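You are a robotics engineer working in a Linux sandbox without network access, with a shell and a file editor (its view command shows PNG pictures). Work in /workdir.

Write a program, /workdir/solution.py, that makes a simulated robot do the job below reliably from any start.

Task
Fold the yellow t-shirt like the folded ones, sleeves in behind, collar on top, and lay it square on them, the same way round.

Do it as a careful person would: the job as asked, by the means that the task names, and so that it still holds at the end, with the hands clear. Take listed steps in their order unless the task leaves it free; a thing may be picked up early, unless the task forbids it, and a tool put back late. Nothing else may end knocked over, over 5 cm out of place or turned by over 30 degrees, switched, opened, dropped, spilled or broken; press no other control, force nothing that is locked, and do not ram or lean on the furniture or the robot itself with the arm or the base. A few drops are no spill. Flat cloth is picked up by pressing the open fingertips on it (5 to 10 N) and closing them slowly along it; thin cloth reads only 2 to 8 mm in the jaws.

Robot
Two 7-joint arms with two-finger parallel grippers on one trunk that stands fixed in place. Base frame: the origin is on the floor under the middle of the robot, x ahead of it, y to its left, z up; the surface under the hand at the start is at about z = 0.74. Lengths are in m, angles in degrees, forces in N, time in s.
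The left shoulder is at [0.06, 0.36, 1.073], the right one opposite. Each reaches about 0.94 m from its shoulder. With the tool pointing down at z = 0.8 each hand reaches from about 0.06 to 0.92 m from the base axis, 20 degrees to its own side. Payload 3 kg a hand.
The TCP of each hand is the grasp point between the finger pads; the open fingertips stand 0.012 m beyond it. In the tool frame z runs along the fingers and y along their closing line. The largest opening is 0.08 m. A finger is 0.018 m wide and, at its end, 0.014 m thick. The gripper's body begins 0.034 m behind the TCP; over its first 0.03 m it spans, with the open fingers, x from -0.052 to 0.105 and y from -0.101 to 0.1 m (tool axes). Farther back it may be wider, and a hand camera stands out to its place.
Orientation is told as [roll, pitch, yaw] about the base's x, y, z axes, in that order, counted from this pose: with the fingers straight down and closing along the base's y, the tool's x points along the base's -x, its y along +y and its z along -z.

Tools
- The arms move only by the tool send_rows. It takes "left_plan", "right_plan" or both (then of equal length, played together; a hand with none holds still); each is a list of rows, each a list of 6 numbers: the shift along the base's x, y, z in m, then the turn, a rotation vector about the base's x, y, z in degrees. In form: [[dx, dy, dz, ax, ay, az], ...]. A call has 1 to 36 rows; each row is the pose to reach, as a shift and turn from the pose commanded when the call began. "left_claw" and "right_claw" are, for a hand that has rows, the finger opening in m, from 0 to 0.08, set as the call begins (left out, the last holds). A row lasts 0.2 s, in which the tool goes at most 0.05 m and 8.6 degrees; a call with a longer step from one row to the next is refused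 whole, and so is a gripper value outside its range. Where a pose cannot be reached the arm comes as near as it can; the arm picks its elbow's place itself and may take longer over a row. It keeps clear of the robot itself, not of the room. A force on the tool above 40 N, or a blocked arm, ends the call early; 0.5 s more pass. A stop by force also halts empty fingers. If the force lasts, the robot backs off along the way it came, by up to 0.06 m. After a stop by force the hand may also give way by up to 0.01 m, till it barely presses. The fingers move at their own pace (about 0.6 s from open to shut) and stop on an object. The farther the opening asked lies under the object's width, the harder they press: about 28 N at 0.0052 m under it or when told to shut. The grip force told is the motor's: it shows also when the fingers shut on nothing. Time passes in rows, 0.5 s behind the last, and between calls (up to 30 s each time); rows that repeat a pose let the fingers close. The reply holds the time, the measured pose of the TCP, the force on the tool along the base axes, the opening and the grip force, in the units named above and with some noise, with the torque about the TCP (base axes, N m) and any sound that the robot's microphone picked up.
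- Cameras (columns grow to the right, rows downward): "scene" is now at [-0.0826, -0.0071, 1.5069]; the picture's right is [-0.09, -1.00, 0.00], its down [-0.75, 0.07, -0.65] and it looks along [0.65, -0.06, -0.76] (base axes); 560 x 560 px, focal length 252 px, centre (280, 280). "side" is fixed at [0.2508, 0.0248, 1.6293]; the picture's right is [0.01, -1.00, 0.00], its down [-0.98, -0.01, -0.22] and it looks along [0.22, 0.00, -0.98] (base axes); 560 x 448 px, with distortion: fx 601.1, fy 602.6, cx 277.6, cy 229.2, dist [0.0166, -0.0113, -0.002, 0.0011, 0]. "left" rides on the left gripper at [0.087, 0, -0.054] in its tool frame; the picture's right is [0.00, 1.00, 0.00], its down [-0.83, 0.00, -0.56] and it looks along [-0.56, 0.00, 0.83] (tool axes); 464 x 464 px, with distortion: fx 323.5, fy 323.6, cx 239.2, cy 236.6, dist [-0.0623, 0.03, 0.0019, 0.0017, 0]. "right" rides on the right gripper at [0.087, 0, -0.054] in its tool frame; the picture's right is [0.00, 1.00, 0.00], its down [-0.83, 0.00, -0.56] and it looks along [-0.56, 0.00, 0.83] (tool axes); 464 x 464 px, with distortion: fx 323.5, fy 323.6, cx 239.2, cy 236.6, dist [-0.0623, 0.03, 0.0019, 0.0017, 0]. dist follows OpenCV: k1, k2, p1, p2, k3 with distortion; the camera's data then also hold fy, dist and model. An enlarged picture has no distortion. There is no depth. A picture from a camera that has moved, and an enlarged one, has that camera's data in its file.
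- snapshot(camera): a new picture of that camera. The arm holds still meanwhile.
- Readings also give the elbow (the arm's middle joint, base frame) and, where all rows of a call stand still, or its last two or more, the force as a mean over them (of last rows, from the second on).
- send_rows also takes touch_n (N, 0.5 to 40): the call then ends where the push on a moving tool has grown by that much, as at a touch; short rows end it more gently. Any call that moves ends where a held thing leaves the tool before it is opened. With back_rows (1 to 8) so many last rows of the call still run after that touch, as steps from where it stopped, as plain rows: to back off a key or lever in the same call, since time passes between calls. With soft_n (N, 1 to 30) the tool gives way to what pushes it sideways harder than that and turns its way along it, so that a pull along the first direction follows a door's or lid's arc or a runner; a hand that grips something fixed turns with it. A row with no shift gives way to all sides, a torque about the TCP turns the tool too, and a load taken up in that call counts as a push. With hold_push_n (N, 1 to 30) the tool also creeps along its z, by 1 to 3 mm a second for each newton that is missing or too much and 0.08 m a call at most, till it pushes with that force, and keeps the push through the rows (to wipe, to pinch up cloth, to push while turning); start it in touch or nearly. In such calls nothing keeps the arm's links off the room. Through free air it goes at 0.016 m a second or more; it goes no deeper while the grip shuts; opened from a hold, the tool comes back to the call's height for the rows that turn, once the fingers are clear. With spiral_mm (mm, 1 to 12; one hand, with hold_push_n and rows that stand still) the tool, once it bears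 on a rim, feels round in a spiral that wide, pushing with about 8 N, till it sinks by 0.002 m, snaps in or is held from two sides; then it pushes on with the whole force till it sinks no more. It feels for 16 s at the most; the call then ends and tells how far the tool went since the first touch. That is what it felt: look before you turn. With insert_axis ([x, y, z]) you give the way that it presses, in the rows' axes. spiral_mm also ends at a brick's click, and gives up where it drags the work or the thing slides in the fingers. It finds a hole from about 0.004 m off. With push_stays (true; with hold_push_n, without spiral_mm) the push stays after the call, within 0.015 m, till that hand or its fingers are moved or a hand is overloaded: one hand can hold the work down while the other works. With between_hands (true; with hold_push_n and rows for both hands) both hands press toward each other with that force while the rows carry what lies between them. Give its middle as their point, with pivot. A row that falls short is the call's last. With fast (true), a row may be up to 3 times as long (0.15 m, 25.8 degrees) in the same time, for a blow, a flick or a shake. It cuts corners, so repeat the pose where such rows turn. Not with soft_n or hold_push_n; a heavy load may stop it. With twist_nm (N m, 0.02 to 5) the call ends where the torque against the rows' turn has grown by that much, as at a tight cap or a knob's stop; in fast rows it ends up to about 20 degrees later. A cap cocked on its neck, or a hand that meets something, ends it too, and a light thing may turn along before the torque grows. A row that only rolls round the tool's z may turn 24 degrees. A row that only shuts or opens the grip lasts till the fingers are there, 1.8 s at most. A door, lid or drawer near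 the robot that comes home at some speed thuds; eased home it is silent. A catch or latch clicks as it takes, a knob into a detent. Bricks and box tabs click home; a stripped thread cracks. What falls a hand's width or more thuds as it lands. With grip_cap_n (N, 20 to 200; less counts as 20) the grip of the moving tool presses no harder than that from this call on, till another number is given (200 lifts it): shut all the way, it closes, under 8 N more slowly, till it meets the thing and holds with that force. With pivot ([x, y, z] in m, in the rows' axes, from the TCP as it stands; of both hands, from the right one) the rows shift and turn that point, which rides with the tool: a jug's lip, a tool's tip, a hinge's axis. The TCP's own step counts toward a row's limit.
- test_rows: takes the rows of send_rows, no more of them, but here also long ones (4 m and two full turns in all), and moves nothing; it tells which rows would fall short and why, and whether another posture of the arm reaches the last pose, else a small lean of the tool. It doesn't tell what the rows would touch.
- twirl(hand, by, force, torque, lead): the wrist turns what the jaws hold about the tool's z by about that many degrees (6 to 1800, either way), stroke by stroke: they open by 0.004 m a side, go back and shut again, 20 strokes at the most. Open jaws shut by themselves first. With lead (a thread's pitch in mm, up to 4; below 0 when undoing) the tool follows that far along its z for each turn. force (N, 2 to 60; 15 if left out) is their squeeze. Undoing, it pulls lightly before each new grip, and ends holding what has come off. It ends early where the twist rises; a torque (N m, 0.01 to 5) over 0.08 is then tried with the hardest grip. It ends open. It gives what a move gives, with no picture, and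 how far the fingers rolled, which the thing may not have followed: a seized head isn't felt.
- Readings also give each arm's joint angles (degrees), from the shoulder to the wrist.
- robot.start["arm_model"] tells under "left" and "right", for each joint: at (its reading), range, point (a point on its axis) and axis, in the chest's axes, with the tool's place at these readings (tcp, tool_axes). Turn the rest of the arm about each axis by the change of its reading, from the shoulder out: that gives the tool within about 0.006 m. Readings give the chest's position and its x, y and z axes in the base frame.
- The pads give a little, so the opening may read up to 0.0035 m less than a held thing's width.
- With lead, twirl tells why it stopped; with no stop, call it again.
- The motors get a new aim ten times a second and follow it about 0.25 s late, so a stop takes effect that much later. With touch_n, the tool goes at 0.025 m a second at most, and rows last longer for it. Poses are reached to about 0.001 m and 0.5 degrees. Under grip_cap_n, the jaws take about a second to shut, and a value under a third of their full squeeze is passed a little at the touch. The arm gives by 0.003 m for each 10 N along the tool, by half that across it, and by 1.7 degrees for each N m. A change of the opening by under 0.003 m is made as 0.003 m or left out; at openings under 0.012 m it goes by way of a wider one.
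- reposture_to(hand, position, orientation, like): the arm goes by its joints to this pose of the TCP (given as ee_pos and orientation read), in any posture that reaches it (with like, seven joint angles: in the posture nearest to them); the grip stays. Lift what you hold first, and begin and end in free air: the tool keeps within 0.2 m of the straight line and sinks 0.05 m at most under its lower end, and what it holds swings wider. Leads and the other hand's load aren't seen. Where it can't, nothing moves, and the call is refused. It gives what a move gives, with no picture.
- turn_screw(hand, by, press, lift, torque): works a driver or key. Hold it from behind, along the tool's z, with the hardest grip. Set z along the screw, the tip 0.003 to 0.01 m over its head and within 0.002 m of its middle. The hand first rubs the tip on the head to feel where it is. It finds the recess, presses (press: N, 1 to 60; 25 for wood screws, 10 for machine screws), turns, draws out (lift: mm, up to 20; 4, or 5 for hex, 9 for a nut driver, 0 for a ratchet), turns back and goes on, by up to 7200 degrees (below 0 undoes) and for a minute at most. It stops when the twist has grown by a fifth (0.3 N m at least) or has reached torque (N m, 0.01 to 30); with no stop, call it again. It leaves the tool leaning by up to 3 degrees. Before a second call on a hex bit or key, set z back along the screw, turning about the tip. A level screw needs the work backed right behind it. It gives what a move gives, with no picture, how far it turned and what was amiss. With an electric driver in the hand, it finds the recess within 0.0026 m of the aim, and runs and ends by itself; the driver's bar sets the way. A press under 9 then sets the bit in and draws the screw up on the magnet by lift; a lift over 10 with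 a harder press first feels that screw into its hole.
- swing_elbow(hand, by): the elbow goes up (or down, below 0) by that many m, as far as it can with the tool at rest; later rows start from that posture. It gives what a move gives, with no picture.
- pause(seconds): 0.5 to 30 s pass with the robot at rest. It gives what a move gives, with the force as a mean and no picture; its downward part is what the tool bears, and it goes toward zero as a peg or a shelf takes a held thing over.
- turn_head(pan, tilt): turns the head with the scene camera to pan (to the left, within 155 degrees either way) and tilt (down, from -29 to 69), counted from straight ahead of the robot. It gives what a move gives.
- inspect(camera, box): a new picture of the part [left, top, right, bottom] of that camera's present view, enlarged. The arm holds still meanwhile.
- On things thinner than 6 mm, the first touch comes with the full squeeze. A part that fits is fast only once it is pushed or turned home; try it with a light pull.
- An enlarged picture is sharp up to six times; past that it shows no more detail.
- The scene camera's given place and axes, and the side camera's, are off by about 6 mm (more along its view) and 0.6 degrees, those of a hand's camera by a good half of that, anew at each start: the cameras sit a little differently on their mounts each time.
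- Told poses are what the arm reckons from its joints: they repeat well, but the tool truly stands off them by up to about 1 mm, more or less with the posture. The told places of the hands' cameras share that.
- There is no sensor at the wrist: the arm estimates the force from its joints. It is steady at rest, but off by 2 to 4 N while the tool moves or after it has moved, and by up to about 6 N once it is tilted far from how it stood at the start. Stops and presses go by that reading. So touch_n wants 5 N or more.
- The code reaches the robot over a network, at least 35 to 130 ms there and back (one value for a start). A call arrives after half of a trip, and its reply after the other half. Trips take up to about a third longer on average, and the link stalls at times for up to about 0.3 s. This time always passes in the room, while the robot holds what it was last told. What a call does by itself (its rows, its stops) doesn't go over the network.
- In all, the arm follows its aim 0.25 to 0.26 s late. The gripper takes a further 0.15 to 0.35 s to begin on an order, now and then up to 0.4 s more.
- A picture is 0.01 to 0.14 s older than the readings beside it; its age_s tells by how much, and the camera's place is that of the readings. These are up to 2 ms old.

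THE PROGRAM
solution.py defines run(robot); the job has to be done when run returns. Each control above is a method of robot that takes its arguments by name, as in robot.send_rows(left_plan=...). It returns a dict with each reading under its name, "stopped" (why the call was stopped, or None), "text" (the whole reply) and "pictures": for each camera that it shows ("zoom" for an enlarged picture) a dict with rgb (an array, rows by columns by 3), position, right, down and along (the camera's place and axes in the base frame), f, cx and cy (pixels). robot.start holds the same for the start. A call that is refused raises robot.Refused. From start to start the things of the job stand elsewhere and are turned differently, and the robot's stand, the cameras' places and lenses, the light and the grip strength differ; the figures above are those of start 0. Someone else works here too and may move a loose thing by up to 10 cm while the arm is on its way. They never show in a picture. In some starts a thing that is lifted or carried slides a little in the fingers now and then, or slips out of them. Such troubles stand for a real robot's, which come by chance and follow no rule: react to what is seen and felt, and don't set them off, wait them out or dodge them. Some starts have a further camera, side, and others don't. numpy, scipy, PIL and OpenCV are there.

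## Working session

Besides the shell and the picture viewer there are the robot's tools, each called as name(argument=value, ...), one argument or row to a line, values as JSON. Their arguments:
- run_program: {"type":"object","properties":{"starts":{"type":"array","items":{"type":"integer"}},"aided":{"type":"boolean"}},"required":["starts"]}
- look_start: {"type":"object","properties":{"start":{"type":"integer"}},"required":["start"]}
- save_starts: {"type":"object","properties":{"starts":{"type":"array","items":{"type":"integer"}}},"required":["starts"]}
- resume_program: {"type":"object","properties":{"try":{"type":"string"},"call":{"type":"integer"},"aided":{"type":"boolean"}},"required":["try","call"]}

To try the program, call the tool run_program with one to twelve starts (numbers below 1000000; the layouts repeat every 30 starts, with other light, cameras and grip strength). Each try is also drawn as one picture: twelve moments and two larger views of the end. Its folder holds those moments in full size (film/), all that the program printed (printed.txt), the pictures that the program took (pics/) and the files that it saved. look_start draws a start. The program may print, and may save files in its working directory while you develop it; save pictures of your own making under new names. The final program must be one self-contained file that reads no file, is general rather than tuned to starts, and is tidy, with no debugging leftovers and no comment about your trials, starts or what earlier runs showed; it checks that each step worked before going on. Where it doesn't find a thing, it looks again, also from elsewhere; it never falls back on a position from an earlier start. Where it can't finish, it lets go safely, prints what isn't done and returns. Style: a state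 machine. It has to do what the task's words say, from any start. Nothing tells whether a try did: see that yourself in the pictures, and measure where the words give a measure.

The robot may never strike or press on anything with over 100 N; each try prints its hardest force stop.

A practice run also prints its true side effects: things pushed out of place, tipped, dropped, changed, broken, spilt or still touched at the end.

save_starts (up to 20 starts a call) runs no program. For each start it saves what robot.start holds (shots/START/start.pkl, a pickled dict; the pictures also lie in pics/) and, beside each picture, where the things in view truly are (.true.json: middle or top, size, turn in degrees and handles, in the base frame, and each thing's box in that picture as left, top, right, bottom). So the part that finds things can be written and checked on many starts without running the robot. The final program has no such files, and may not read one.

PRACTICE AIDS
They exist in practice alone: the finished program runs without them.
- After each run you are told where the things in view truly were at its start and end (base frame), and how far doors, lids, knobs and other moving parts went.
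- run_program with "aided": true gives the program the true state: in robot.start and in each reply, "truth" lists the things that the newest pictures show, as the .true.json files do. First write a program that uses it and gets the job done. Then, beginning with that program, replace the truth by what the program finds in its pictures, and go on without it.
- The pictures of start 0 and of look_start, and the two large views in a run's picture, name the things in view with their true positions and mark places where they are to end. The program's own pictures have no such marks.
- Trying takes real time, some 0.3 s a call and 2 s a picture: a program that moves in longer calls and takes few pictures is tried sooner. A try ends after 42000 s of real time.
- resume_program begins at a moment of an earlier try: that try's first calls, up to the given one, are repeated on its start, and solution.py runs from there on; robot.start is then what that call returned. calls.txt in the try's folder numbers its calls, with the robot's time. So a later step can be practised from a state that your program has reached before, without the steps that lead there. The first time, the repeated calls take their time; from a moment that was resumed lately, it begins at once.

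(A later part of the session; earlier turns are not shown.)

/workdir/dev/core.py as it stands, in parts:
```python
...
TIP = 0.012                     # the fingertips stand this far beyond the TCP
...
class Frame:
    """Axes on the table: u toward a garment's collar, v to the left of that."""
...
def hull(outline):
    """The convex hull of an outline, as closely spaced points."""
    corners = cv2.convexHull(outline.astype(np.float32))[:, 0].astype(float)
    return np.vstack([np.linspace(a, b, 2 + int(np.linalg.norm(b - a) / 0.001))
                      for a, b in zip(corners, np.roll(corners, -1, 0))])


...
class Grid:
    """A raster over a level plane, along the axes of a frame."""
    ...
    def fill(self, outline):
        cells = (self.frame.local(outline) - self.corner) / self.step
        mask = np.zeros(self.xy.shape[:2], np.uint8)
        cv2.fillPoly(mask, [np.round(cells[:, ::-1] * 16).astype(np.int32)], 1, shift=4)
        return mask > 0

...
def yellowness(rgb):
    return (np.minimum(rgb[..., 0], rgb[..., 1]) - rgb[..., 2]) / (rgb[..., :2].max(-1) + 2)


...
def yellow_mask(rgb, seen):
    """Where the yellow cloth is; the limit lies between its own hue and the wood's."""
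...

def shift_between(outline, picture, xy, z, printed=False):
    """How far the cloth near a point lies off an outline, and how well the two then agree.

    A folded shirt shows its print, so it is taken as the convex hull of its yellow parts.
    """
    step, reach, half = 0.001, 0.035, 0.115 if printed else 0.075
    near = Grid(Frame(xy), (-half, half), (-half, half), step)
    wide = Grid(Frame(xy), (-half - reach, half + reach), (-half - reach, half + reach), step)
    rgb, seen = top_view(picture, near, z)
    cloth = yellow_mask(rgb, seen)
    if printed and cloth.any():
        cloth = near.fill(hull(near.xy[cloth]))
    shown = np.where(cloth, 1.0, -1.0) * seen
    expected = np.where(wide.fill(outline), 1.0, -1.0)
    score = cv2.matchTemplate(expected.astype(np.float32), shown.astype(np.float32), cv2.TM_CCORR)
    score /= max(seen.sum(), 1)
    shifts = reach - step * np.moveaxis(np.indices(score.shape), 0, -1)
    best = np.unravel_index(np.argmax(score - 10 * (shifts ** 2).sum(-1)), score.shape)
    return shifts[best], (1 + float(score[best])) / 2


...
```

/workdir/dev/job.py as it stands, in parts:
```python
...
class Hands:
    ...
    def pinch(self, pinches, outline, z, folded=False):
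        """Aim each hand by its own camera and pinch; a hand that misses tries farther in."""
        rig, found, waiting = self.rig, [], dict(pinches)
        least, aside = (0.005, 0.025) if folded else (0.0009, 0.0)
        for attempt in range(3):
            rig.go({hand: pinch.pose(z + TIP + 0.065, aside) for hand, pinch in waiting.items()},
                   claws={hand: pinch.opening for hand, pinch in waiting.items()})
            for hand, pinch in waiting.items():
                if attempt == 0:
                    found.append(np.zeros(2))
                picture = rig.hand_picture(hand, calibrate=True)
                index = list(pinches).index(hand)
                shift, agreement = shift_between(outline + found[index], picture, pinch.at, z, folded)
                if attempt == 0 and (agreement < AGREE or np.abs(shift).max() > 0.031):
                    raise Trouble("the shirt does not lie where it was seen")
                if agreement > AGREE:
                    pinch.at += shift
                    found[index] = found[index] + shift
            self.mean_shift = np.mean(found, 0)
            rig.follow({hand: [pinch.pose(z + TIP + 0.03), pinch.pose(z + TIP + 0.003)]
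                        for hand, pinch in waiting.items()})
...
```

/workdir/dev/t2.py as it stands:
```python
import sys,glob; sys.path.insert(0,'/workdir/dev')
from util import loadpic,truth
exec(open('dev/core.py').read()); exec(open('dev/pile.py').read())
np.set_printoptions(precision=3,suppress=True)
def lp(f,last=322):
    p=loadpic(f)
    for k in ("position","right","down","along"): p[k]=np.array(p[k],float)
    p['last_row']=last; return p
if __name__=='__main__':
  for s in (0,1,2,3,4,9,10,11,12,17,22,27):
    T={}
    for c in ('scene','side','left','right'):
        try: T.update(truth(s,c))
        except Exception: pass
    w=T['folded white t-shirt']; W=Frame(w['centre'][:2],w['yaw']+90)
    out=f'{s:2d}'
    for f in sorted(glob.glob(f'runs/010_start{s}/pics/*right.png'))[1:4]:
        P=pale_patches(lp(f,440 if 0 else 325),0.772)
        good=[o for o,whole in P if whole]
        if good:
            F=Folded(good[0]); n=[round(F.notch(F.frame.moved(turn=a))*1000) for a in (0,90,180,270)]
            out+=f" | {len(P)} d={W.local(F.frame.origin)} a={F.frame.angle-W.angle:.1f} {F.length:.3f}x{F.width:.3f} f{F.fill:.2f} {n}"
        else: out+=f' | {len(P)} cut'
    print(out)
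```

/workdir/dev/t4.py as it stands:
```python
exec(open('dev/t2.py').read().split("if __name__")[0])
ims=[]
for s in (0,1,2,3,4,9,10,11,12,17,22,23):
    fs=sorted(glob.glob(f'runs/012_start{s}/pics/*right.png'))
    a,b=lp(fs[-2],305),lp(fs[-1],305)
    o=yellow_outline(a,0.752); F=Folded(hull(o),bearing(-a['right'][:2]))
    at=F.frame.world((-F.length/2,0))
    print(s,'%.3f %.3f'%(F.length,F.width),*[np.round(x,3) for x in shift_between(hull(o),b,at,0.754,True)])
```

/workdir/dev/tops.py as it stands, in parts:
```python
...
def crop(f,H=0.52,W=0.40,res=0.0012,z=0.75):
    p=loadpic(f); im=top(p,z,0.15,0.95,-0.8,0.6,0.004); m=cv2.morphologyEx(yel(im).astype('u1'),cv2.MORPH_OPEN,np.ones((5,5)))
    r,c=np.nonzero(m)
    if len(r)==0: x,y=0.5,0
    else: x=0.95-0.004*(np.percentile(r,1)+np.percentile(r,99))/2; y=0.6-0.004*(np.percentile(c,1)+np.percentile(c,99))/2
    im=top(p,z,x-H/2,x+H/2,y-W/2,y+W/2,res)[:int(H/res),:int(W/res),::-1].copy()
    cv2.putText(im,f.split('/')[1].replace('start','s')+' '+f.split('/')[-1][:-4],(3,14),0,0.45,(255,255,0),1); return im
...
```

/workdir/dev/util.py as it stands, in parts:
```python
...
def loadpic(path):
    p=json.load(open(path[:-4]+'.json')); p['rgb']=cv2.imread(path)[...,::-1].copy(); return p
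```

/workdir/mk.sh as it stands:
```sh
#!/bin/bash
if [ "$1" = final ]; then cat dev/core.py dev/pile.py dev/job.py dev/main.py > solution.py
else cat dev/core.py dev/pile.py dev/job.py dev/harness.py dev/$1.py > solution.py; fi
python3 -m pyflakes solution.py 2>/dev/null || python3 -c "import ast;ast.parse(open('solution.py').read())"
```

View /workdir/pics/m.png

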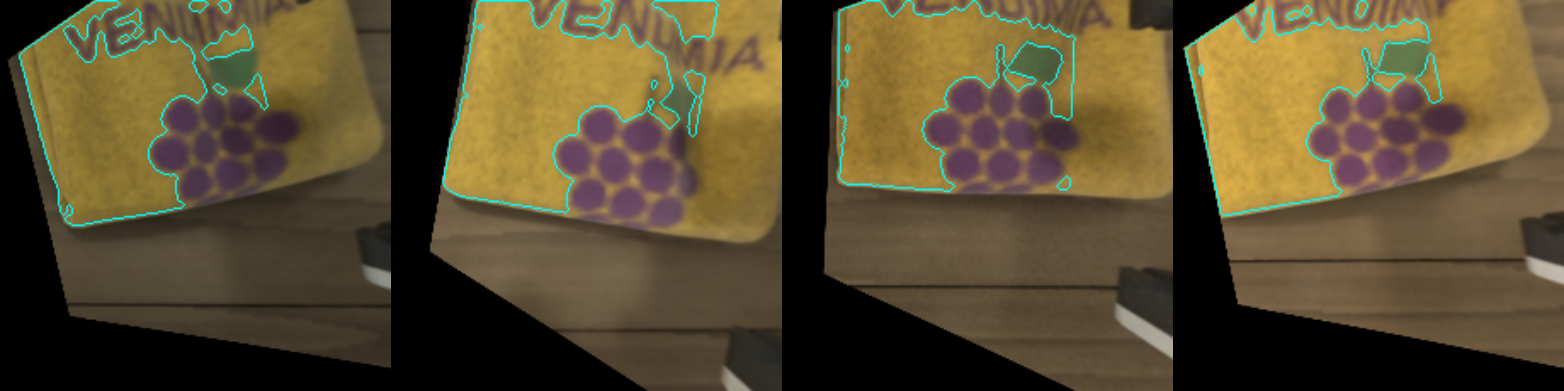

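```bash
cd /workdir && python3 - <<'E'
s=open('dev/core.py').read()
a=s.index('def shift_between'); b=s.index('    near = Grid(Frame(xy)')
s=s[:a]+'''def shift_between(outline, picture, xy, z, half):
    """How far the cloth around a point lies off an outline, and how well the two then agree."""
    step, reach = 0.001, 0.035
'''+s[b:]
s=s.replace('''    cloth = yellow_mask(rgb, seen)
    if printed and cloth.any():
        cloth = near.fill(hull(near.xy[cloth]))
    shown = np.where(cloth, 1.0, -1.0) * seen
''','''    cloth = ndimage.binary_fill_holes(yellow_mask(rgb, seen))
    seen &= ~ndimage.binary_dilation(yellowness(rgb) < 0.04, iterations=5)        # print and pile do not count
    shown = np.where(cloth, 1.0, -1.0) * seen
''')
open('dev/core.py','w').write(s)
j=open('dev/job.py').read()
j=j.replace("least, aside = (0.005, 0.025) if folded else (0.0009, 0.0)","least, hover, aside, window = (0.005, 0.085, 0.02, 0.115) if folded else (0.0009, 0.065, 0.0, 0.075)")
j=j.replace("z + TIP + 0.065, aside","z + TIP + hover, aside").replace("pinch.at, z, folded)","pinch.at, z, window)")
open('dev/job.py','w').write(j)
t=open('dev/t4.py').read().replace("0.754,True)","0.754,0.115)"); open('dev/t4.py','w').write(t)
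E
python3 dev/t4.py; python3 - <<'E'
exec(open('/workdir/dev/t2.py').read().split("if __name__")[0])
import os
lo=[]
for f in glob.glob('runs/01[02]_start*/pics/*t.png'):
    p=loadpic(f); h=yellowness(cv2.GaussianBlur(p['rgb'].astype('f4'),(0,0),0.8))[:300]; w=h[(h>-0.02)&(h<0.3)]
    if len(w)>30000: lo.append((round(float(np.median(w)),3),f))
print(sorted(lo)[:4],sorted(lo)[-2:])
E
./mk.sh e8; python3 dev/mock.py | tail -5
```

```text
0 0.215 0.174 [-0.012  0.005] 0.929
1 0.211 0.190 [ 0.002 -0.007] 0.929
2 0.210 0.169 [-0.004  0.   ] 0.9
3 0.216 0.178 [ 0.008 -0.013] 0.901
4 0.215 0.179 [-0.001 -0.009] 0.928
9 0.216 0.185 [0.001 0.013] 0.912
10 0.218 0.183 [0.012 0.   ] 0.919
11 0.221 0.182 [-0.003  0.004] 0.924
12 0.211 0.171 [-0.004  0.006] 0.937
17 0.213 0.170 [0.003 0.001] 0.914
22 0.217 0.182 [ 0.009 -0.005] 0.93
23 0.213 0.192 [-0.004 -0.007] 0.916
[(0.095, 'runs/010_start17/pics/065_right.png'), (0.151, 'runs/010_start1/pics/002_right.png'), (0.157, 'runs/010_start1/pics/004_right.png'), (0.163, 'runs/010_start12/pics/002_right.png')] [(0.267, 'runs/010_start2/pics/031_left.png'), (0.27, 'runs/012_start2/pics/032_left.png')]
closeup [-0.001  0.   ] 0.997
PINCH [8.0]
LAID d=[-0.  0.] a=-0.1 0.225x0.183 fill 0.99
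TRUTH end mid [-0.05   0.402] [[-0.564, 0.248], [-0.564, 0.248], [-0.564, 0.248], [-0.564, 0.248], [-0.564, 0.248]] top 0 open 1
75
```

```bash
cd /workdir && python3 - <<'E'
s=open('dev/core.py').read()
a=s.index('def shift_between'); b=s.index('    near = Grid(Frame(xy)')
s=s[:a]+'''def shift_between(outline, picture, xy, z, folded):
    """How far the cloth around a point lies off an outline, and how well the two then agree.

    A folded shirt shows its print, so it is taken as the convex hull of its yellow parts.
    """
    step, reach, half = 0.001, 0.035, 0.115 if folded else 0.075
'''+s[b:]
s=s.replace('''    cloth = ndimage.binary_fill_holes(yellow_mask(rgb, seen))
    seen &= ~ndimage.binary_dilation(yellowness(rgb) < 0.04, iterations=5)        # print and pile do not count
''','''    cloth = yellow_mask(rgb, seen)
    if folded and cloth.any():
        cloth = near.fill(hull(near.xy[cloth]))
    seen &= cloth | ~ndimage.binary_dilation(yellowness(rgb) < 0.04, iterations=6)
''')
open('dev/core.py','w').write(s)
j=open('dev/job.py').read()
j=j.replace("least, hover, aside, window = (0.005, 0.085, 0.02, 0.115) if folded else (0.0009, 0.065, 0.0, 0.075)","least, hover, aside = (0.005, 0.085, 0.02) if folded else (0.0009, 0.065, 0.0)")
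j=j.replace("pinch.at, z, window)","pinch.at, z, folded)")
open('dev/job.py','w').write(j)
t=open('dev/t4.py').read().replace("0.754,0.115)","0.754,True)"); open('dev/t4.py','w').write(t)
E
python3 dev/t4.py; ./mk.sh e8; python3 dev/mock.py | tail -3
```

```text
0 0.215 0.174 [-0.013 -0.002] 0.998
1 0.211 0.190 [ 0.002 -0.006] 0.991
2 0.210 0.169 [-0.003 -0.001] 0.996
3 0.216 0.178 [ 0.008 -0.008] 0.994
4 0.215 0.179 [-0.001 -0.006] 0.994
9 0.216 0.185 [0.002 0.012] 0.995
10 0.218 0.183 [ 0.012 -0.004] 0.999
11 0.221 0.182 [-0.003 -0.004] 0.976
12 0.211 0.171 [-0.003  0.005] 0.995
17 0.213 0.170 [0.004 0.001] 0.996
22 0.217 0.182 [ 0.01  -0.004] 0.999
23 0.213 0.192 [-0.003 -0.008] 0.988
LAID d=[-0.  0.] a=-0.1 0.225x0.183 fill 0.99
TRUTH end mid [-0.05   0.402] [[-0.564, 0.248], [-0.564, 0.248], [-0.564, 0.248], [-0.564, 0.248], [-0.564, 0.248]] top 0 open 1
75
```

run_program(
  starts=[0,1,2,3,4,9,10,11,12,17,22,23],
  aided=true,
)

```text
start 0: the program ran to its end; ended at 131 s after 75 calls; force stops 0; side effects: none; picture: runs/013_start0/film.png
truly, at the start (base frame, m): yellow t-shirt middle [0.536, -0.012, 0.742], its own corners (two of the hem, then the upper outer ends) [[0.277, -0.13, 0.742], [0.341, 0.196, 0.742], [0.698, 0.213, 0.743], [0.6, -0.282, 0.743]], the middle of its top edge [0.735, -0.051, 0.742], 100% lying open; folded white t-shirt middle [0.462, -0.406, 0.771], turned -108.0 degrees; folded red t-shirt middle [0.471, -0.405, 0.75], turned -110.0 degrees
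truly, at the end (base frame, m): yellow t-shirt middle [0.476, -0.41, 0.798], its own corners (two of the hem, then the upper outer ends) [[0.586, -0.403, 0.79], [0.55, -0.485, 0.792], [0.527, -0.383, 0.816], [0.482, -0.381, 0.801]], the middle of its top edge [0.574, -0.441, 0.81], 25% lying open; folded white t-shirt middle [0.462, -0.406, 0.771], turned -108.0 degrees; folded red t-shirt middle [0.471, -0.405, 0.75], turned -110.0 degrees

start 1: the program ran to its end; ended at 123 s after 75 calls; force stops 0; side effects: none; picture: runs/013_start1/film.png
truly, at the start (base frame, m): yellow t-shirt middle [0.541, 0.019, 0.742], its own corners (two of the hem, then the upper outer ends) [[0.317, -0.157, 0.742], [0.303, 0.175, 0.742], [0.645, 0.276, 0.743], [0.667, -0.228, 0.743]], the middle of its top edge [0.744, 0.028, 0.742], 100% lying open; folded white t-shirt middle [0.465, -0.525, 0.771], turned -57.0 degrees; folded red t-shirt middle [0.47, -0.52, 0.75], turned -60.0 degrees
truly, at the end (base frame, m): yellow t-shirt middle [0.473, -0.521, 0.799], its own corners (two of the hem, then the upper outer ends) [[0.554, -0.462, 0.801], [0.578, -0.491, 0.786], [0.478, -0.499, 0.812], [0.41, -0.469, 0.794]], the middle of its top edge [0.56, -0.472, 0.792], 24% lying open; folded white t-shirt middle [0.465, -0.525, 0.771], turned -57.0 degrees; folded red t-shirt middle [0.47, -0.52, 0.75], turned -60.0 degrees

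start 2: the program ran to its end; ended at 134 s after 75 calls; force stops 0; side effects: none; picture: runs/013_start2/film.png
truly, at the start (base frame, m): yellow t-shirt middle [0.563, -0.078, 0.742], its own corners (two of the hem, then the upper outer ends) [[0.335, -0.248, 0.742], [0.329, 0.084, 0.742], [0.674, 0.176, 0.743], [0.682, -0.328, 0.743]], the middle of its top edge [0.766, -0.074, 0.742], 100% lying open; folded white t-shirt middle [0.464, -0.439, 0.771], turned -81.0 degrees; folded red t-shirt middle [0.475, -0.427, 0.75], turned -83.0 degrees
truly, at the end (base frame, m): yellow t-shirt middle [0.484, -0.432, 0.798], its own corners (two of the hem, then the upper outer ends) [[0.576, -0.383, 0.798], [0.597, -0.412, 0.79], [0.492, -0.374, 0.813], [0.477, -0.413, 0.79]], the middle of its top edge [0.575, -0.416, 0.821], 22% lying open; folded white t-shirt middle [0.464, -0.439, 0.771], turned -81.0 degrees; folded red t-shirt middle [0.475, -0.427, 0.75], turned -83.0 degrees

start 3: the program ran to its end; ended at 126 s after 75 calls; force stops 0; side effects: none; picture: runs/013_start3/film.png
truly, at the start (base frame, m): yellow t-shirt middle [0.562, -0.081, 0.742], its own corners (two of the hem, then the upper outer ends) [[0.357, -0.28, 0.742], [0.309, 0.05, 0.742], [0.639, 0.186, 0.743], [0.713, -0.314, 0.743]], the middle of its top edge [0.763, -0.051, 0.742], 100% lying open; folded white t-shirt middle [0.558, -0.566, 0.771], turned -108.0 degrees; folded red t-shirt middle [0.568, -0.564, 0.75], turned -110.0 degrees
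truly, at the end (base frame, m): yellow t-shirt middle [0.575, -0.574, 0.799], its own corners (two of the hem, then the upper outer ends) [[0.681, -0.587, 0.804], [0.655, -0.612, 0.818], [0.628, -0.543, 0.818], [0.574, -0.505, 0.792]], the middle of its top edge [0.662, -0.617, 0.824], 22% lying open; folded white t-shirt middle [0.558, -0.566, 0.771], turned -108.0 degrees; folded red t-shirt middle [0.568, -0.564, 0.75], turned -110.0 degrees

start 4: the program ran to its end; ended at 144 s after 75 calls; force stops 0; side effects: none; picture: runs/013_start4/film.png
truly, at the start (base frame, m): yellow t-shirt middle [0.538, -0.033, 0.742], its own corners (two of the hem, then the upper outer ends) [[0.324, -0.222, 0.742], [0.291, 0.11, 0.742], [0.628, 0.229, 0.743], [0.677, -0.273, 0.743]], the middle of its top edge [0.74, -0.013, 0.742], 100% lying open; folded white t-shirt middle [0.496, -0.503, 0.771], turned -117.0 degrees; folded red t-shirt middle [0.505, -0.499, 0.75], turned -119.0 degrees
truly, at the end (base frame, m): yellow t-shirt middle [0.524, -0.509, 0.802], its own corners (two of the hem, then the upper outer ends) [[0.617, -0.546, 0.792], [0.602, -0.545, 0.786], [0.575, -0.481, 0.81], [0.525, -0.497, 0.805]], the middle of its top edge [0.612, -0.543, 0.815], 22% lying open; folded white t-shirt middle [0.496, -0.503, 0.771], turned -117.0 degrees; folded red t-shirt middle [0.505, -0.499, 0.75], turned -119.0 degrees

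start 9: the program ran to its end; ended at 147 s after 75 calls; force stops 0; side effects: none; picture: runs/013_start9/film.png
truly, at the start (base frame, m): yellow t-shirt middle [0.549, 0.029, 0.742], its own corners (two of the hem, then the upper outer ends) [[0.356, -0.182, 0.742], [0.288, 0.144, 0.742], [0.61, 0.299, 0.743], [0.71, -0.194, 0.742]], the middle of its top edge [0.748, 0.07, 0.742], 100% lying open; folded white t-shirt middle [0.528, -0.529, 0.771], turned -85.0 degrees; folded red t-shirt middle [0.54, -0.521, 0.75], turned -87.0 degrees
truly, at the end (base frame, m): yellow t-shirt middle [0.55, -0.527, 0.799], its own corners (two of the hem, then the upper outer ends) [[0.645, -0.486, 0.806], [0.657, -0.546, 0.788], [0.569, -0.49, 0.815], [0.523, -0.473, 0.796]], the middle of its top edge [0.644, -0.533, 0.825], 21% lying open; folded white t-shirt middle [0.527, -0.529, 0.771], turned -85.0 degrees; folded red t-shirt middle [0.539, -0.521, 0.75], turned -87.0 degrees

start 10: the program ran to its end; ended at 138 s after 75 calls; force stops 0; side effects: none; picture: runs/013_start10/film.png
truly, at the start (base frame, m): yellow t-shirt middle [0.543, -0.038, 0.742], its own corners (two of the hem, then the upper outer ends) [[0.287, -0.163, 0.742], [0.343, 0.166, 0.742], [0.699, 0.191, 0.743], [0.613, -0.306, 0.743]], the middle of its top edge [0.743, -0.072, 0.742], 100% lying open; folded white t-shirt middle [0.457, -0.482, 0.771], turned -66.0 degrees; folded red t-shirt middle [0.465, -0.475, 0.75], turned -69.0 degrees
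truly, at the end (base frame, m): yellow t-shirt middle [0.478, -0.468, 0.798], its own corners (two of the hem, then the upper outer ends) [[0.56, -0.402, 0.79], [0.57, -0.448, 0.805], [0.479, -0.416, 0.807], [0.43, -0.429, 0.795]], the middle of its top edge [0.563, -0.429, 0.823], 22% lying open; folded white t-shirt middle [0.457, -0.482, 0.771], turned -66.0 degrees; folded red t-shirt middle [0.465, -0.475, 0.75], turned -69.0 degrees

start 11: the program ran to its end; ended at 129 s after 75 calls; force stops 0; side effects: none; picture: runs/013_start11/film.png
truly, at the start (base frame, m): yellow t-shirt middle [0.549, -0.114, 0.742], its own corners (two of the hem, then the upper outer ends) [[0.311, -0.27, 0.742], [0.325, 0.062, 0.742], [0.675, 0.133, 0.743], [0.653, -0.371, 0.743]], the middle of its top edge [0.752, -0.123, 0.742], 100% lying open; folded white t-shirt middle [0.487, -0.548, 0.771], turned -103.0 degrees; folded red t-shirt middle [0.497, -0.549, 0.75], turned -106.0 degrees
truly, at the end (base frame, m): yellow t-shirt middle [0.51, -0.555, 0.801], its own corners (two of the hem, then the upper outer ends) [[0.612, -0.557, 0.801], [0.599, -0.605, 0.788], [0.532, -0.584, 0.808], [0.5, -0.519, 0.79]], the middle of its top edge [0.593, -0.595, 0.799], 21% lying open; folded white t-shirt middle [0.487, -0.548, 0.771], turned -104.0 degrees; folded red t-shirt middle [0.497, -0.549, 0.75], turned -106.0 degrees

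start 12: the program ran to its end; ended at 133 s after 75 calls; force stops 0; side effects: none; picture: runs/013_start12/film.png
truly, at the start (base frame, m): yellow t-shirt middle [0.566, 0.069, 0.742], its own corners (two of the hem, then the upper outer ends) [[0.313, -0.062, 0.742], [0.361, 0.268, 0.742], [0.716, 0.302, 0.743], [0.643, -0.197, 0.743]], the middle of its top edge [0.767, 0.04, 0.742], 100% lying open; folded white t-shirt middle [0.543, -0.372, 0.771], turned -61.0 degrees; folded red t-shirt middle [0.55, -0.368, 0.75], turned -64.0 degrees
truly, at the end (base frame, m): yellow t-shirt middle [0.568, -0.358, 0.796], its own corners (two of the hem, then the upper outer ends) [[0.652, -0.302, 0.8], [0.666, -0.343, 0.801], [0.564, -0.305, 0.807], [0.543, -0.336, 0.791]], the middle of its top edge [0.658, -0.317, 0.807], 24% lying open; folded white t-shirt middle [0.543, -0.372, 0.771], turned -61.0 degrees; folded red t-shirt middle [0.55, -0.368, 0.75], turned -64.0 degrees

start 17: the program ran to its end; ended at 165 s after 82 calls; force stops 0; side effects: none; picture: runs/013_start17/film.png
truly, at the start (base frame, m): yellow t-shirt middle [0.532, -0.066, 0.742], its own corners (two of the hem, then the upper outer ends) [[0.311, -0.246, 0.742], [0.291, 0.087, 0.742], [0.63, 0.193, 0.742], [0.662, -0.31, 0.743]], the middle of its top edge [0.735, -0.053, 0.742], 100% lying open; folded white t-shirt middle [0.554, -0.437, 0.771], turned -97.0 degrees; folded red t-shirt middle [0.564, -0.44, 0.75], turned -99.0 degrees
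truly, at the end (base frame, m): yellow t-shirt middle [0.585, -0.44, 0.796], its own corners (two of the hem, then the upper outer ends) [[0.696, -0.438, 0.759], [0.686, -0.477, 0.78], [0.611, -0.421, 0.821], [0.584, -0.383, 0.79]], the middle of its top edge [0.653, -0.467, 0.793], 24% lying open; folded white t-shirt middle [0.553, -0.437, 0.771], turned -97.0 degrees; folded red t-shirt middle [0.563, -0.44, 0.75], turned -99.0 degrees

start 22: the program ran to its end; ended at 131 s after 75 calls; force stops 0; side effects: none; picture: runs/013_start22/film.png
truly, at the start (base frame, m): yellow t-shirt middle [0.539, 0.004, 0.742], its own corners (two of the hem, then the upper outer ends) [[0.284, -0.124, 0.742], [0.336, 0.205, 0.742], [0.692, 0.235, 0.743], [0.613, -0.263, 0.743]], the middle of its top edge [0.739, -0.028, 0.742], 100% lying open; folded white t-shirt middle [0.533, -0.457, 0.771], turned -80.0 degrees; folded red t-shirt middle [0.544, -0.445, 0.75], turned -82.0 degrees
truly, at the end (base frame, m): yellow t-shirt middle [0.553, -0.443, 0.799], its own corners (two of the hem, then the upper outer ends) [[0.646, -0.422, 0.803], [0.66, -0.443, 0.81], [0.559, -0.381, 0.807], [0.526, -0.413, 0.79]], the middle of its top edge [0.639, -0.411, 0.791], 22% lying open; folded white t-shirt middle [0.533, -0.457, 0.771], turned -80.0 degrees; folded red t-shirt middle [0.544, -0.445, 0.75], turned -82.0 degrees

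start 23: the program ran to its end; ended at 132 s after 75 calls; force stops 0; side effects: none; picture: runs/013_start23/film.png
truly, at the start (base frame, m): yellow t-shirt middle [0.567, -0.033, 0.742], its own corners (two of the hem, then the upper outer ends) [[0.37, -0.239, 0.742], [0.309, 0.089, 0.742], [0.634, 0.236, 0.743], [0.726, -0.26, 0.743]], the middle of its top edge [0.766, 0.004, 0.742], 100% lying open; folded white t-shirt middle [0.401, -0.39, 0.771], turned -96.0 degrees; folded red t-shirt middle [0.411, -0.393, 0.75], turned -99.0 degrees
truly, at the end (base frame, m): yellow t-shirt middle [0.418, -0.393, 0.8], its own corners (two of the hem, then the upper outer ends) [[0.529, -0.377, 0.794], [0.517, -0.415, 0.797], [0.448, -0.362, 0.819], [0.399, -0.352, 0.79]], the middle of its top edge [0.501, -0.406, 0.811], 22% lying open; folded white t-shirt middle [0.401, -0.39, 0.771], turned -96.0 degrees; folded red t-shirt middle [0.411, -0.393, 0.75], turned -99.0 degrees
```

```bash
cd /workdir; cat > dev/sum.sh <<'E'
#!/bin/bash
# sum.sh RUN : one line a start
for d in $(ls -d runs/$1_start* | sort -t t -k3 -n); do f=$d/log.txt
echo "${d##*start}: $(grep -h '^[0-9]* {' $f | cut -d' ' -f2- | tr -d "' " | sed 's/CARRY_//g;s/LAY_//g') P$(grep -h ^PINCH $f | cut -c7- | tr -d ' \n') $(grep -h ^PACKET $f | cut -d' ' -f2- | sed 's/.*a=[^ ]* //;s/fill //') => $(grep -h ^LAID $f | cut -c6- | sed 's/fill //' | tr '\n' ' ') $(grep -h '^TRUTH end' $f | sed 's/.*top/top/') $(grep -c '!!' $f | sed 's/^0$//') $(grep -h -E '^(TROUBLE|Trace)' $f | tr '\n' ';')"; done
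E
chmod +x dev/sum.sh; dev/sum.sh 013; S="0 1 2 3 4 9 10 11 12 17 22 23"; cat > dev/pick.py <<'E'
import sys,glob,cv2,numpy as np
# pick.py RUN cols size idx[,idx..] crop starts... : right-hand pictures counted from the end
run,cols,size=sys.argv[1],int(sys.argv[2]),int(sys.argv[3]); idx=[int(x) for x in sys.argv[4].split(',')]; crop=[int(x) for x in sys.argv[5].split(',')]
S=sys.argv[6:] or sorted((d.split('start')[1] for d in glob.glob(f'runs/{run}_start*')),key=int)
ims=[]
for s in S:
    fs=sorted(glob.glob(f'runs/{run}_start{s}/pics/*right.png'))
    for i in idx:
        im=cv2.imread(fs[i])[crop[1]:crop[3],crop[0]:crop[2]]; k=size/im.shape[1]; im=cv2.resize(im,None,fx=k,fy=k,interpolation=cv2.INTER_CUBIC if k>1 else cv2.INTER_AREA)
        g=min(2.0,max(1,190/np.percentile(im[...,2],97))); im=np.clip(im*g,0,255).astype('u1')
        cv2.putText(im,f's{s} {fs[i].split("/")[-1][:3]}',(3,15),0,0.5,(255,255,0),1); ims.append(im)
while len(ims)%cols: ims.append(ims[0]*0)
cv2.imwrite('pics/m.png',np.vstack([np.hstack(ims[i:i+cols]) for i in range(0,len(ims),cols)]))
E
python3 dev/pick.py 013 6 310 -6,-2,-1 80,40,400,320
```

```text
0: {OPENING:0.05} P[3.4,3.1][4.8,3.6][2.4,2.9][6.7] 0.220x0.187 0.98 => d=[ 0.026 -0.001] a=-1.7 0.212x0.183 0.96  top 0.826 open 0.25  
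1: {OPENING:0.06} P[3.4,2.1][3.8,3.1][2.7,2.8][8.3] 0.221x0.195 0.98 => d=[ 0.024 -0.004] a=-4.6 0.209x0.182 0.97  top 0.827 open 0.24 1 
2: {} P[4.0,3.0][3.6,3.3][2.6,3.0][8.3] 0.216x0.178 0.98 => d=[0.033 0.002] a=5.8 0.202x0.173 0.95  top 0.832 open 0.22  
3: {OPENING:0.08} P[2.7,3.1][3.7,3.1][2.4,2.7][8.2] 0.220x0.182 0.97 => d=[ 0.032 -0.007] a=-5.7 0.203x0.169 0.94  top 0.833 open 0.22  
4: {OPENING:0.06,LEAN:25} P[4.0,4.0][4.2,2.7][3.7,2.9][7.5] 0.218x0.182 0.97 => d=[0.039 0.008] a=2.4 0.193x0.167 0.95  top 0.839 open 0.22  
9: {LEAN:25} P[2.4,3.4][3.1,3.1][2.4,3.1][8.8] 0.208x0.188 0.98 => d=[ 0.041 -0.004] a=-1.7 0.195x0.178 0.93  top 0.827 open 0.21  
10: {OPENING:0.08,LEAN:25} P[4.1,3.6][3.4,3.1][3.1,2.7][10.4] 0.220x0.186 0.98 => d=[0.037 0.001] a=0.6 0.203x0.175 0.95  top 0.831 open 0.22  
11: {DRAG:-0.02} P[2.5,3.1][3.1,3.1][2.5,2.7][6.7] 0.215x0.179 0.97 => d=[ 0.039 -0.002] a=-1.8 0.209x0.167 0.97  top 0.832 open 0.21  
12: {DRAG:0.05} P[3.5,3.1][3.5,3.0][3.2,2.9][7.3] 0.209x0.170 0.99 => d=[ 0.035 -0.   ] a=-0.9 0.203x0.176 0.97  top 0.824 open 0.24  
17: {DRAG:0.05,LEAN:25,OPENING:0.06} P[3.4,3.4][3.4,2.9][3.4,2.9][6.5] 0.214x0.189 0.98 => d=[0.04  0.002] a=-1.3 0.196x0.177 0.95  top 0.83 open 0.24  
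22: {OPENING:0.06,COVER:0.008} P[3.6,3.4][3.4,3.2][3.2,2.9][8.4] 0.213x0.183 0.98 => d=[0.036 0.012] a=7.6 0.203x0.173 0.96  top 0.825 open 0.22  
23: {HEIGHT:0.045} P[2.6,3.0][3.8,3.4][3.0,3.0][9.1] 0.214x0.192 0.98 => d=[ 0.031 -0.005] a=-3.6 0.202x0.166 0.96  top 0.844 open 0.22  
```

View /workdir/pics/m.png

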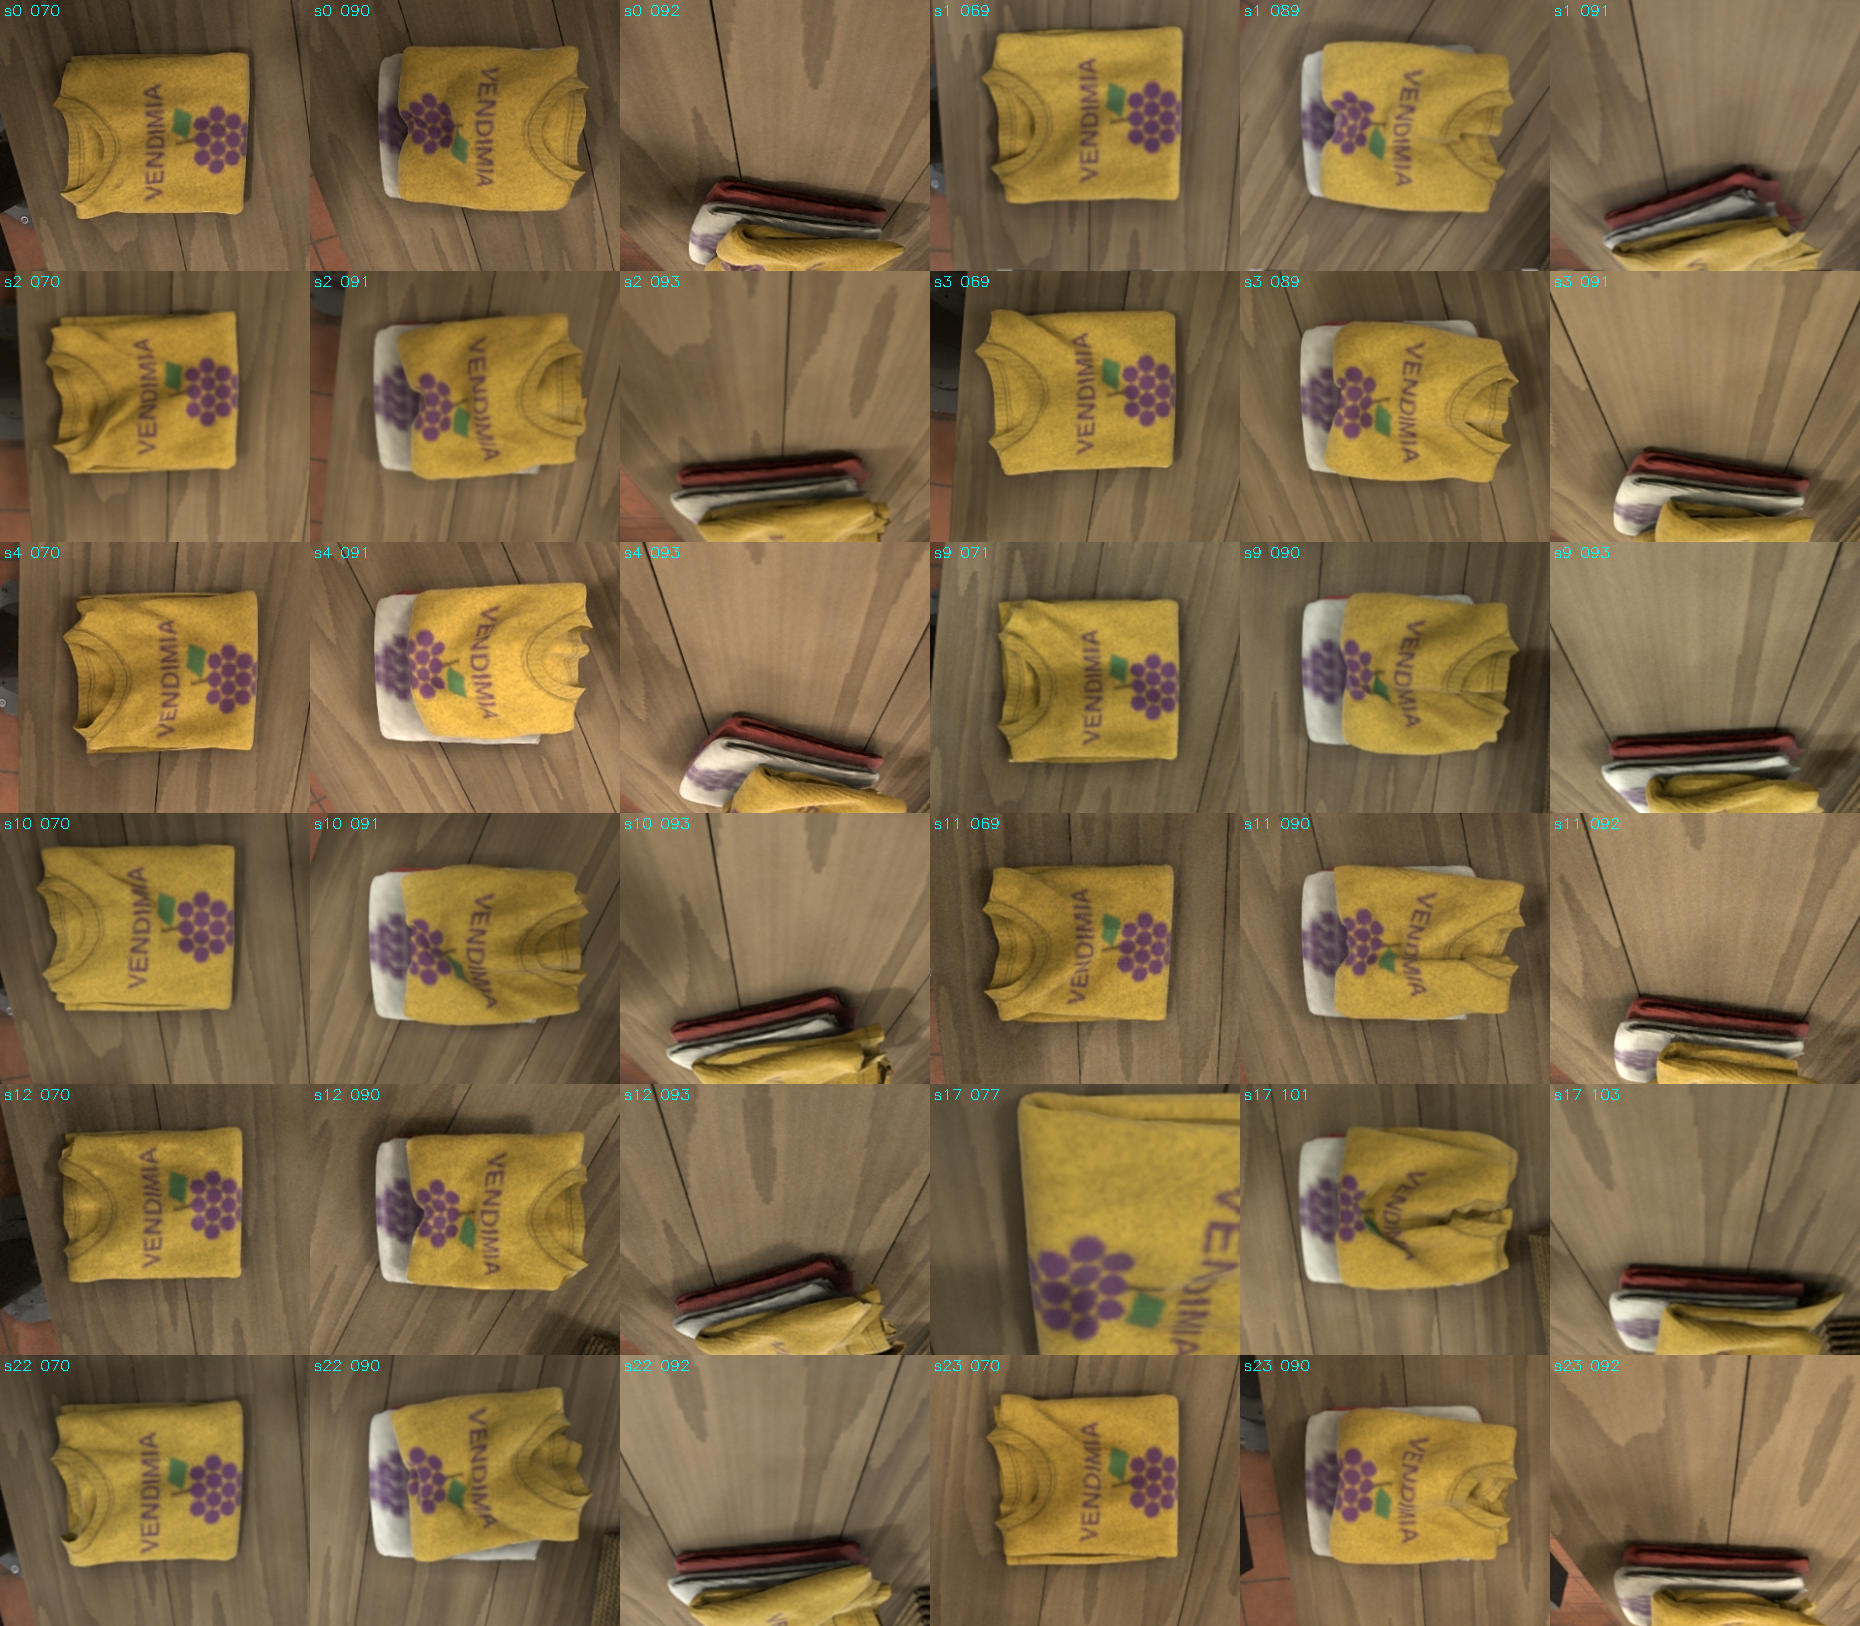

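```bash
cd /workdir && python3 dev/pick.py 013 6 320 -4,-3 0,0,464,464 0 1 3 9 12 22; grep -h '!!' runs/013_start1/log.txt | cut -c1-400; tail -32 runs/013_start17/log.txt | cut -c1-150 | head -22; grep -h test runs/013_start*/log.txt | cut -c1-150 | sort | uniq -c
```

```text
#51 send t=82.0 w=1332 | l [0.283,0.125,0.838] [11,-12,-71] Fz=-0.2 gap=23.7 g=0 E=[0.1,0.27,1.38] | r [0.287,-0.098,0.838] [-10,-12,71] Fz=-0.9 gap=23.7 g=0 E=[0.08,-0.25,1.38] !! stopped in row 4 (left hand): the arm was blocked (arm near the other arm); the commanded pose is now the measured one
PACKET d=[-0.121 -0.   ] a=0.5 0.214x0.189 fill 0.98
TRUTH packet mid [-0.01   0.003] [[0.092, 0.031], [0.088, -0.02], [0.028, 0.043], [-0.046, 0.053], [0.095, 0.0]] top 0.78 open 0.27
#58 repo t=117.9 w=1919 | r [0.53,-0.299,1.03] [0,0,0] Fz=0.3 gap=23.8 g=0 E=[0.09,-0.36,1.4] 
#59 send t=121.1 w=1932 right_=0.06 | r [0.487,-0.091,0.851] [0,0,93] Fz=-0.7 gap=59.7 g=0 E=[0.21,-0.29,1.36] 
#60 snapshot {'camera': 'right'}
closeup [ 0.    -0.003] 0.997
#61 send t=122.4 w=1954 | r [0.486,-0.074,0.769] [0,0,92] Fz=1.8 gap=59.7 g=0 E=[0.26,-0.26,1.31] 
#62 send t=124.3 w=2053 hold_p=7.0 | r [0.487,-0.075,0.762] [0,0,92] Fz=3.6 gap=59.9 g=0 E=[0.26,-0.26,1.31] 
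#63 send t=127.2 w=2234 hold_p=7.0 right_=0.0 | r [0.487,-0.074,0.762] [0,0,93] Fz=7.2 gap=4.7 g=35 E=[0.27,-0.26,1.31] 
#64 send t=129.5 w=2359 right_=0.06 | r [0.487,-0.074,0.763] [0,0,93] Fz=2.5 gap=59.9 g=0 E=[0.26,-0.26,1.31] 
#65 send t=130.5 w=2393 | r [0.486,-0.076,0.809] [0,0,93] Fz=0.2 gap=59.9 g=0 E=[0.24,-0.28,1.33] 
#66 send t=131.5 w=2396 right_=0.06 | r [0.482,-0.094,0.85] [0,0,93] Fz=-0.3 gap=59.9 g=0 E=[0.2,-0.29,1.36] 
#67 snapshot {'camera': 'right'}
closeup [-0.006  0.003] 0.974
#68 send t=132.8 w=2409 | r [0.475,-0.071,0.77] [0,0,93] Fz=0.1 gap=59.9 g=0 E=[0.26,-0.26,1.31] 
#69 send t=134.8 w=2471 hold_p=7.0 | r [0.476,-0.071,0.761] [0,0,93] Fz=5.5 gap=60.0 g=1 E=[0.26,-0.26,1.31] 
#70 send t=140.5 w=2630 hold_p=7.0 right_=0.0 | r [0.476,-0.071,0.761] [0,0,93] Fz=6.7 gap=6.5 g=14 E=[0.26,-0.26,1.31] 
PINCH [6.5]
#71 send t=142.9 w=2672 | r [0.377,-0.076,0.978] [0,0,93] Fz=-0.7 gap=6.3 g=13 E=[0.05,-0.33,1.4] 
#72 send t=149.2 w=2809 | r [0.724,-0.454,0.978] [0,0,-96] Fz=-0.2 gap=4.7 g=35 E=[0.27,-0.38,1.32] 
#73 snapshot {'camera': 'right'}
#74 test every row is in reach
     11 #67 test every row is in reach
      1 #74 test every row is in reach
```

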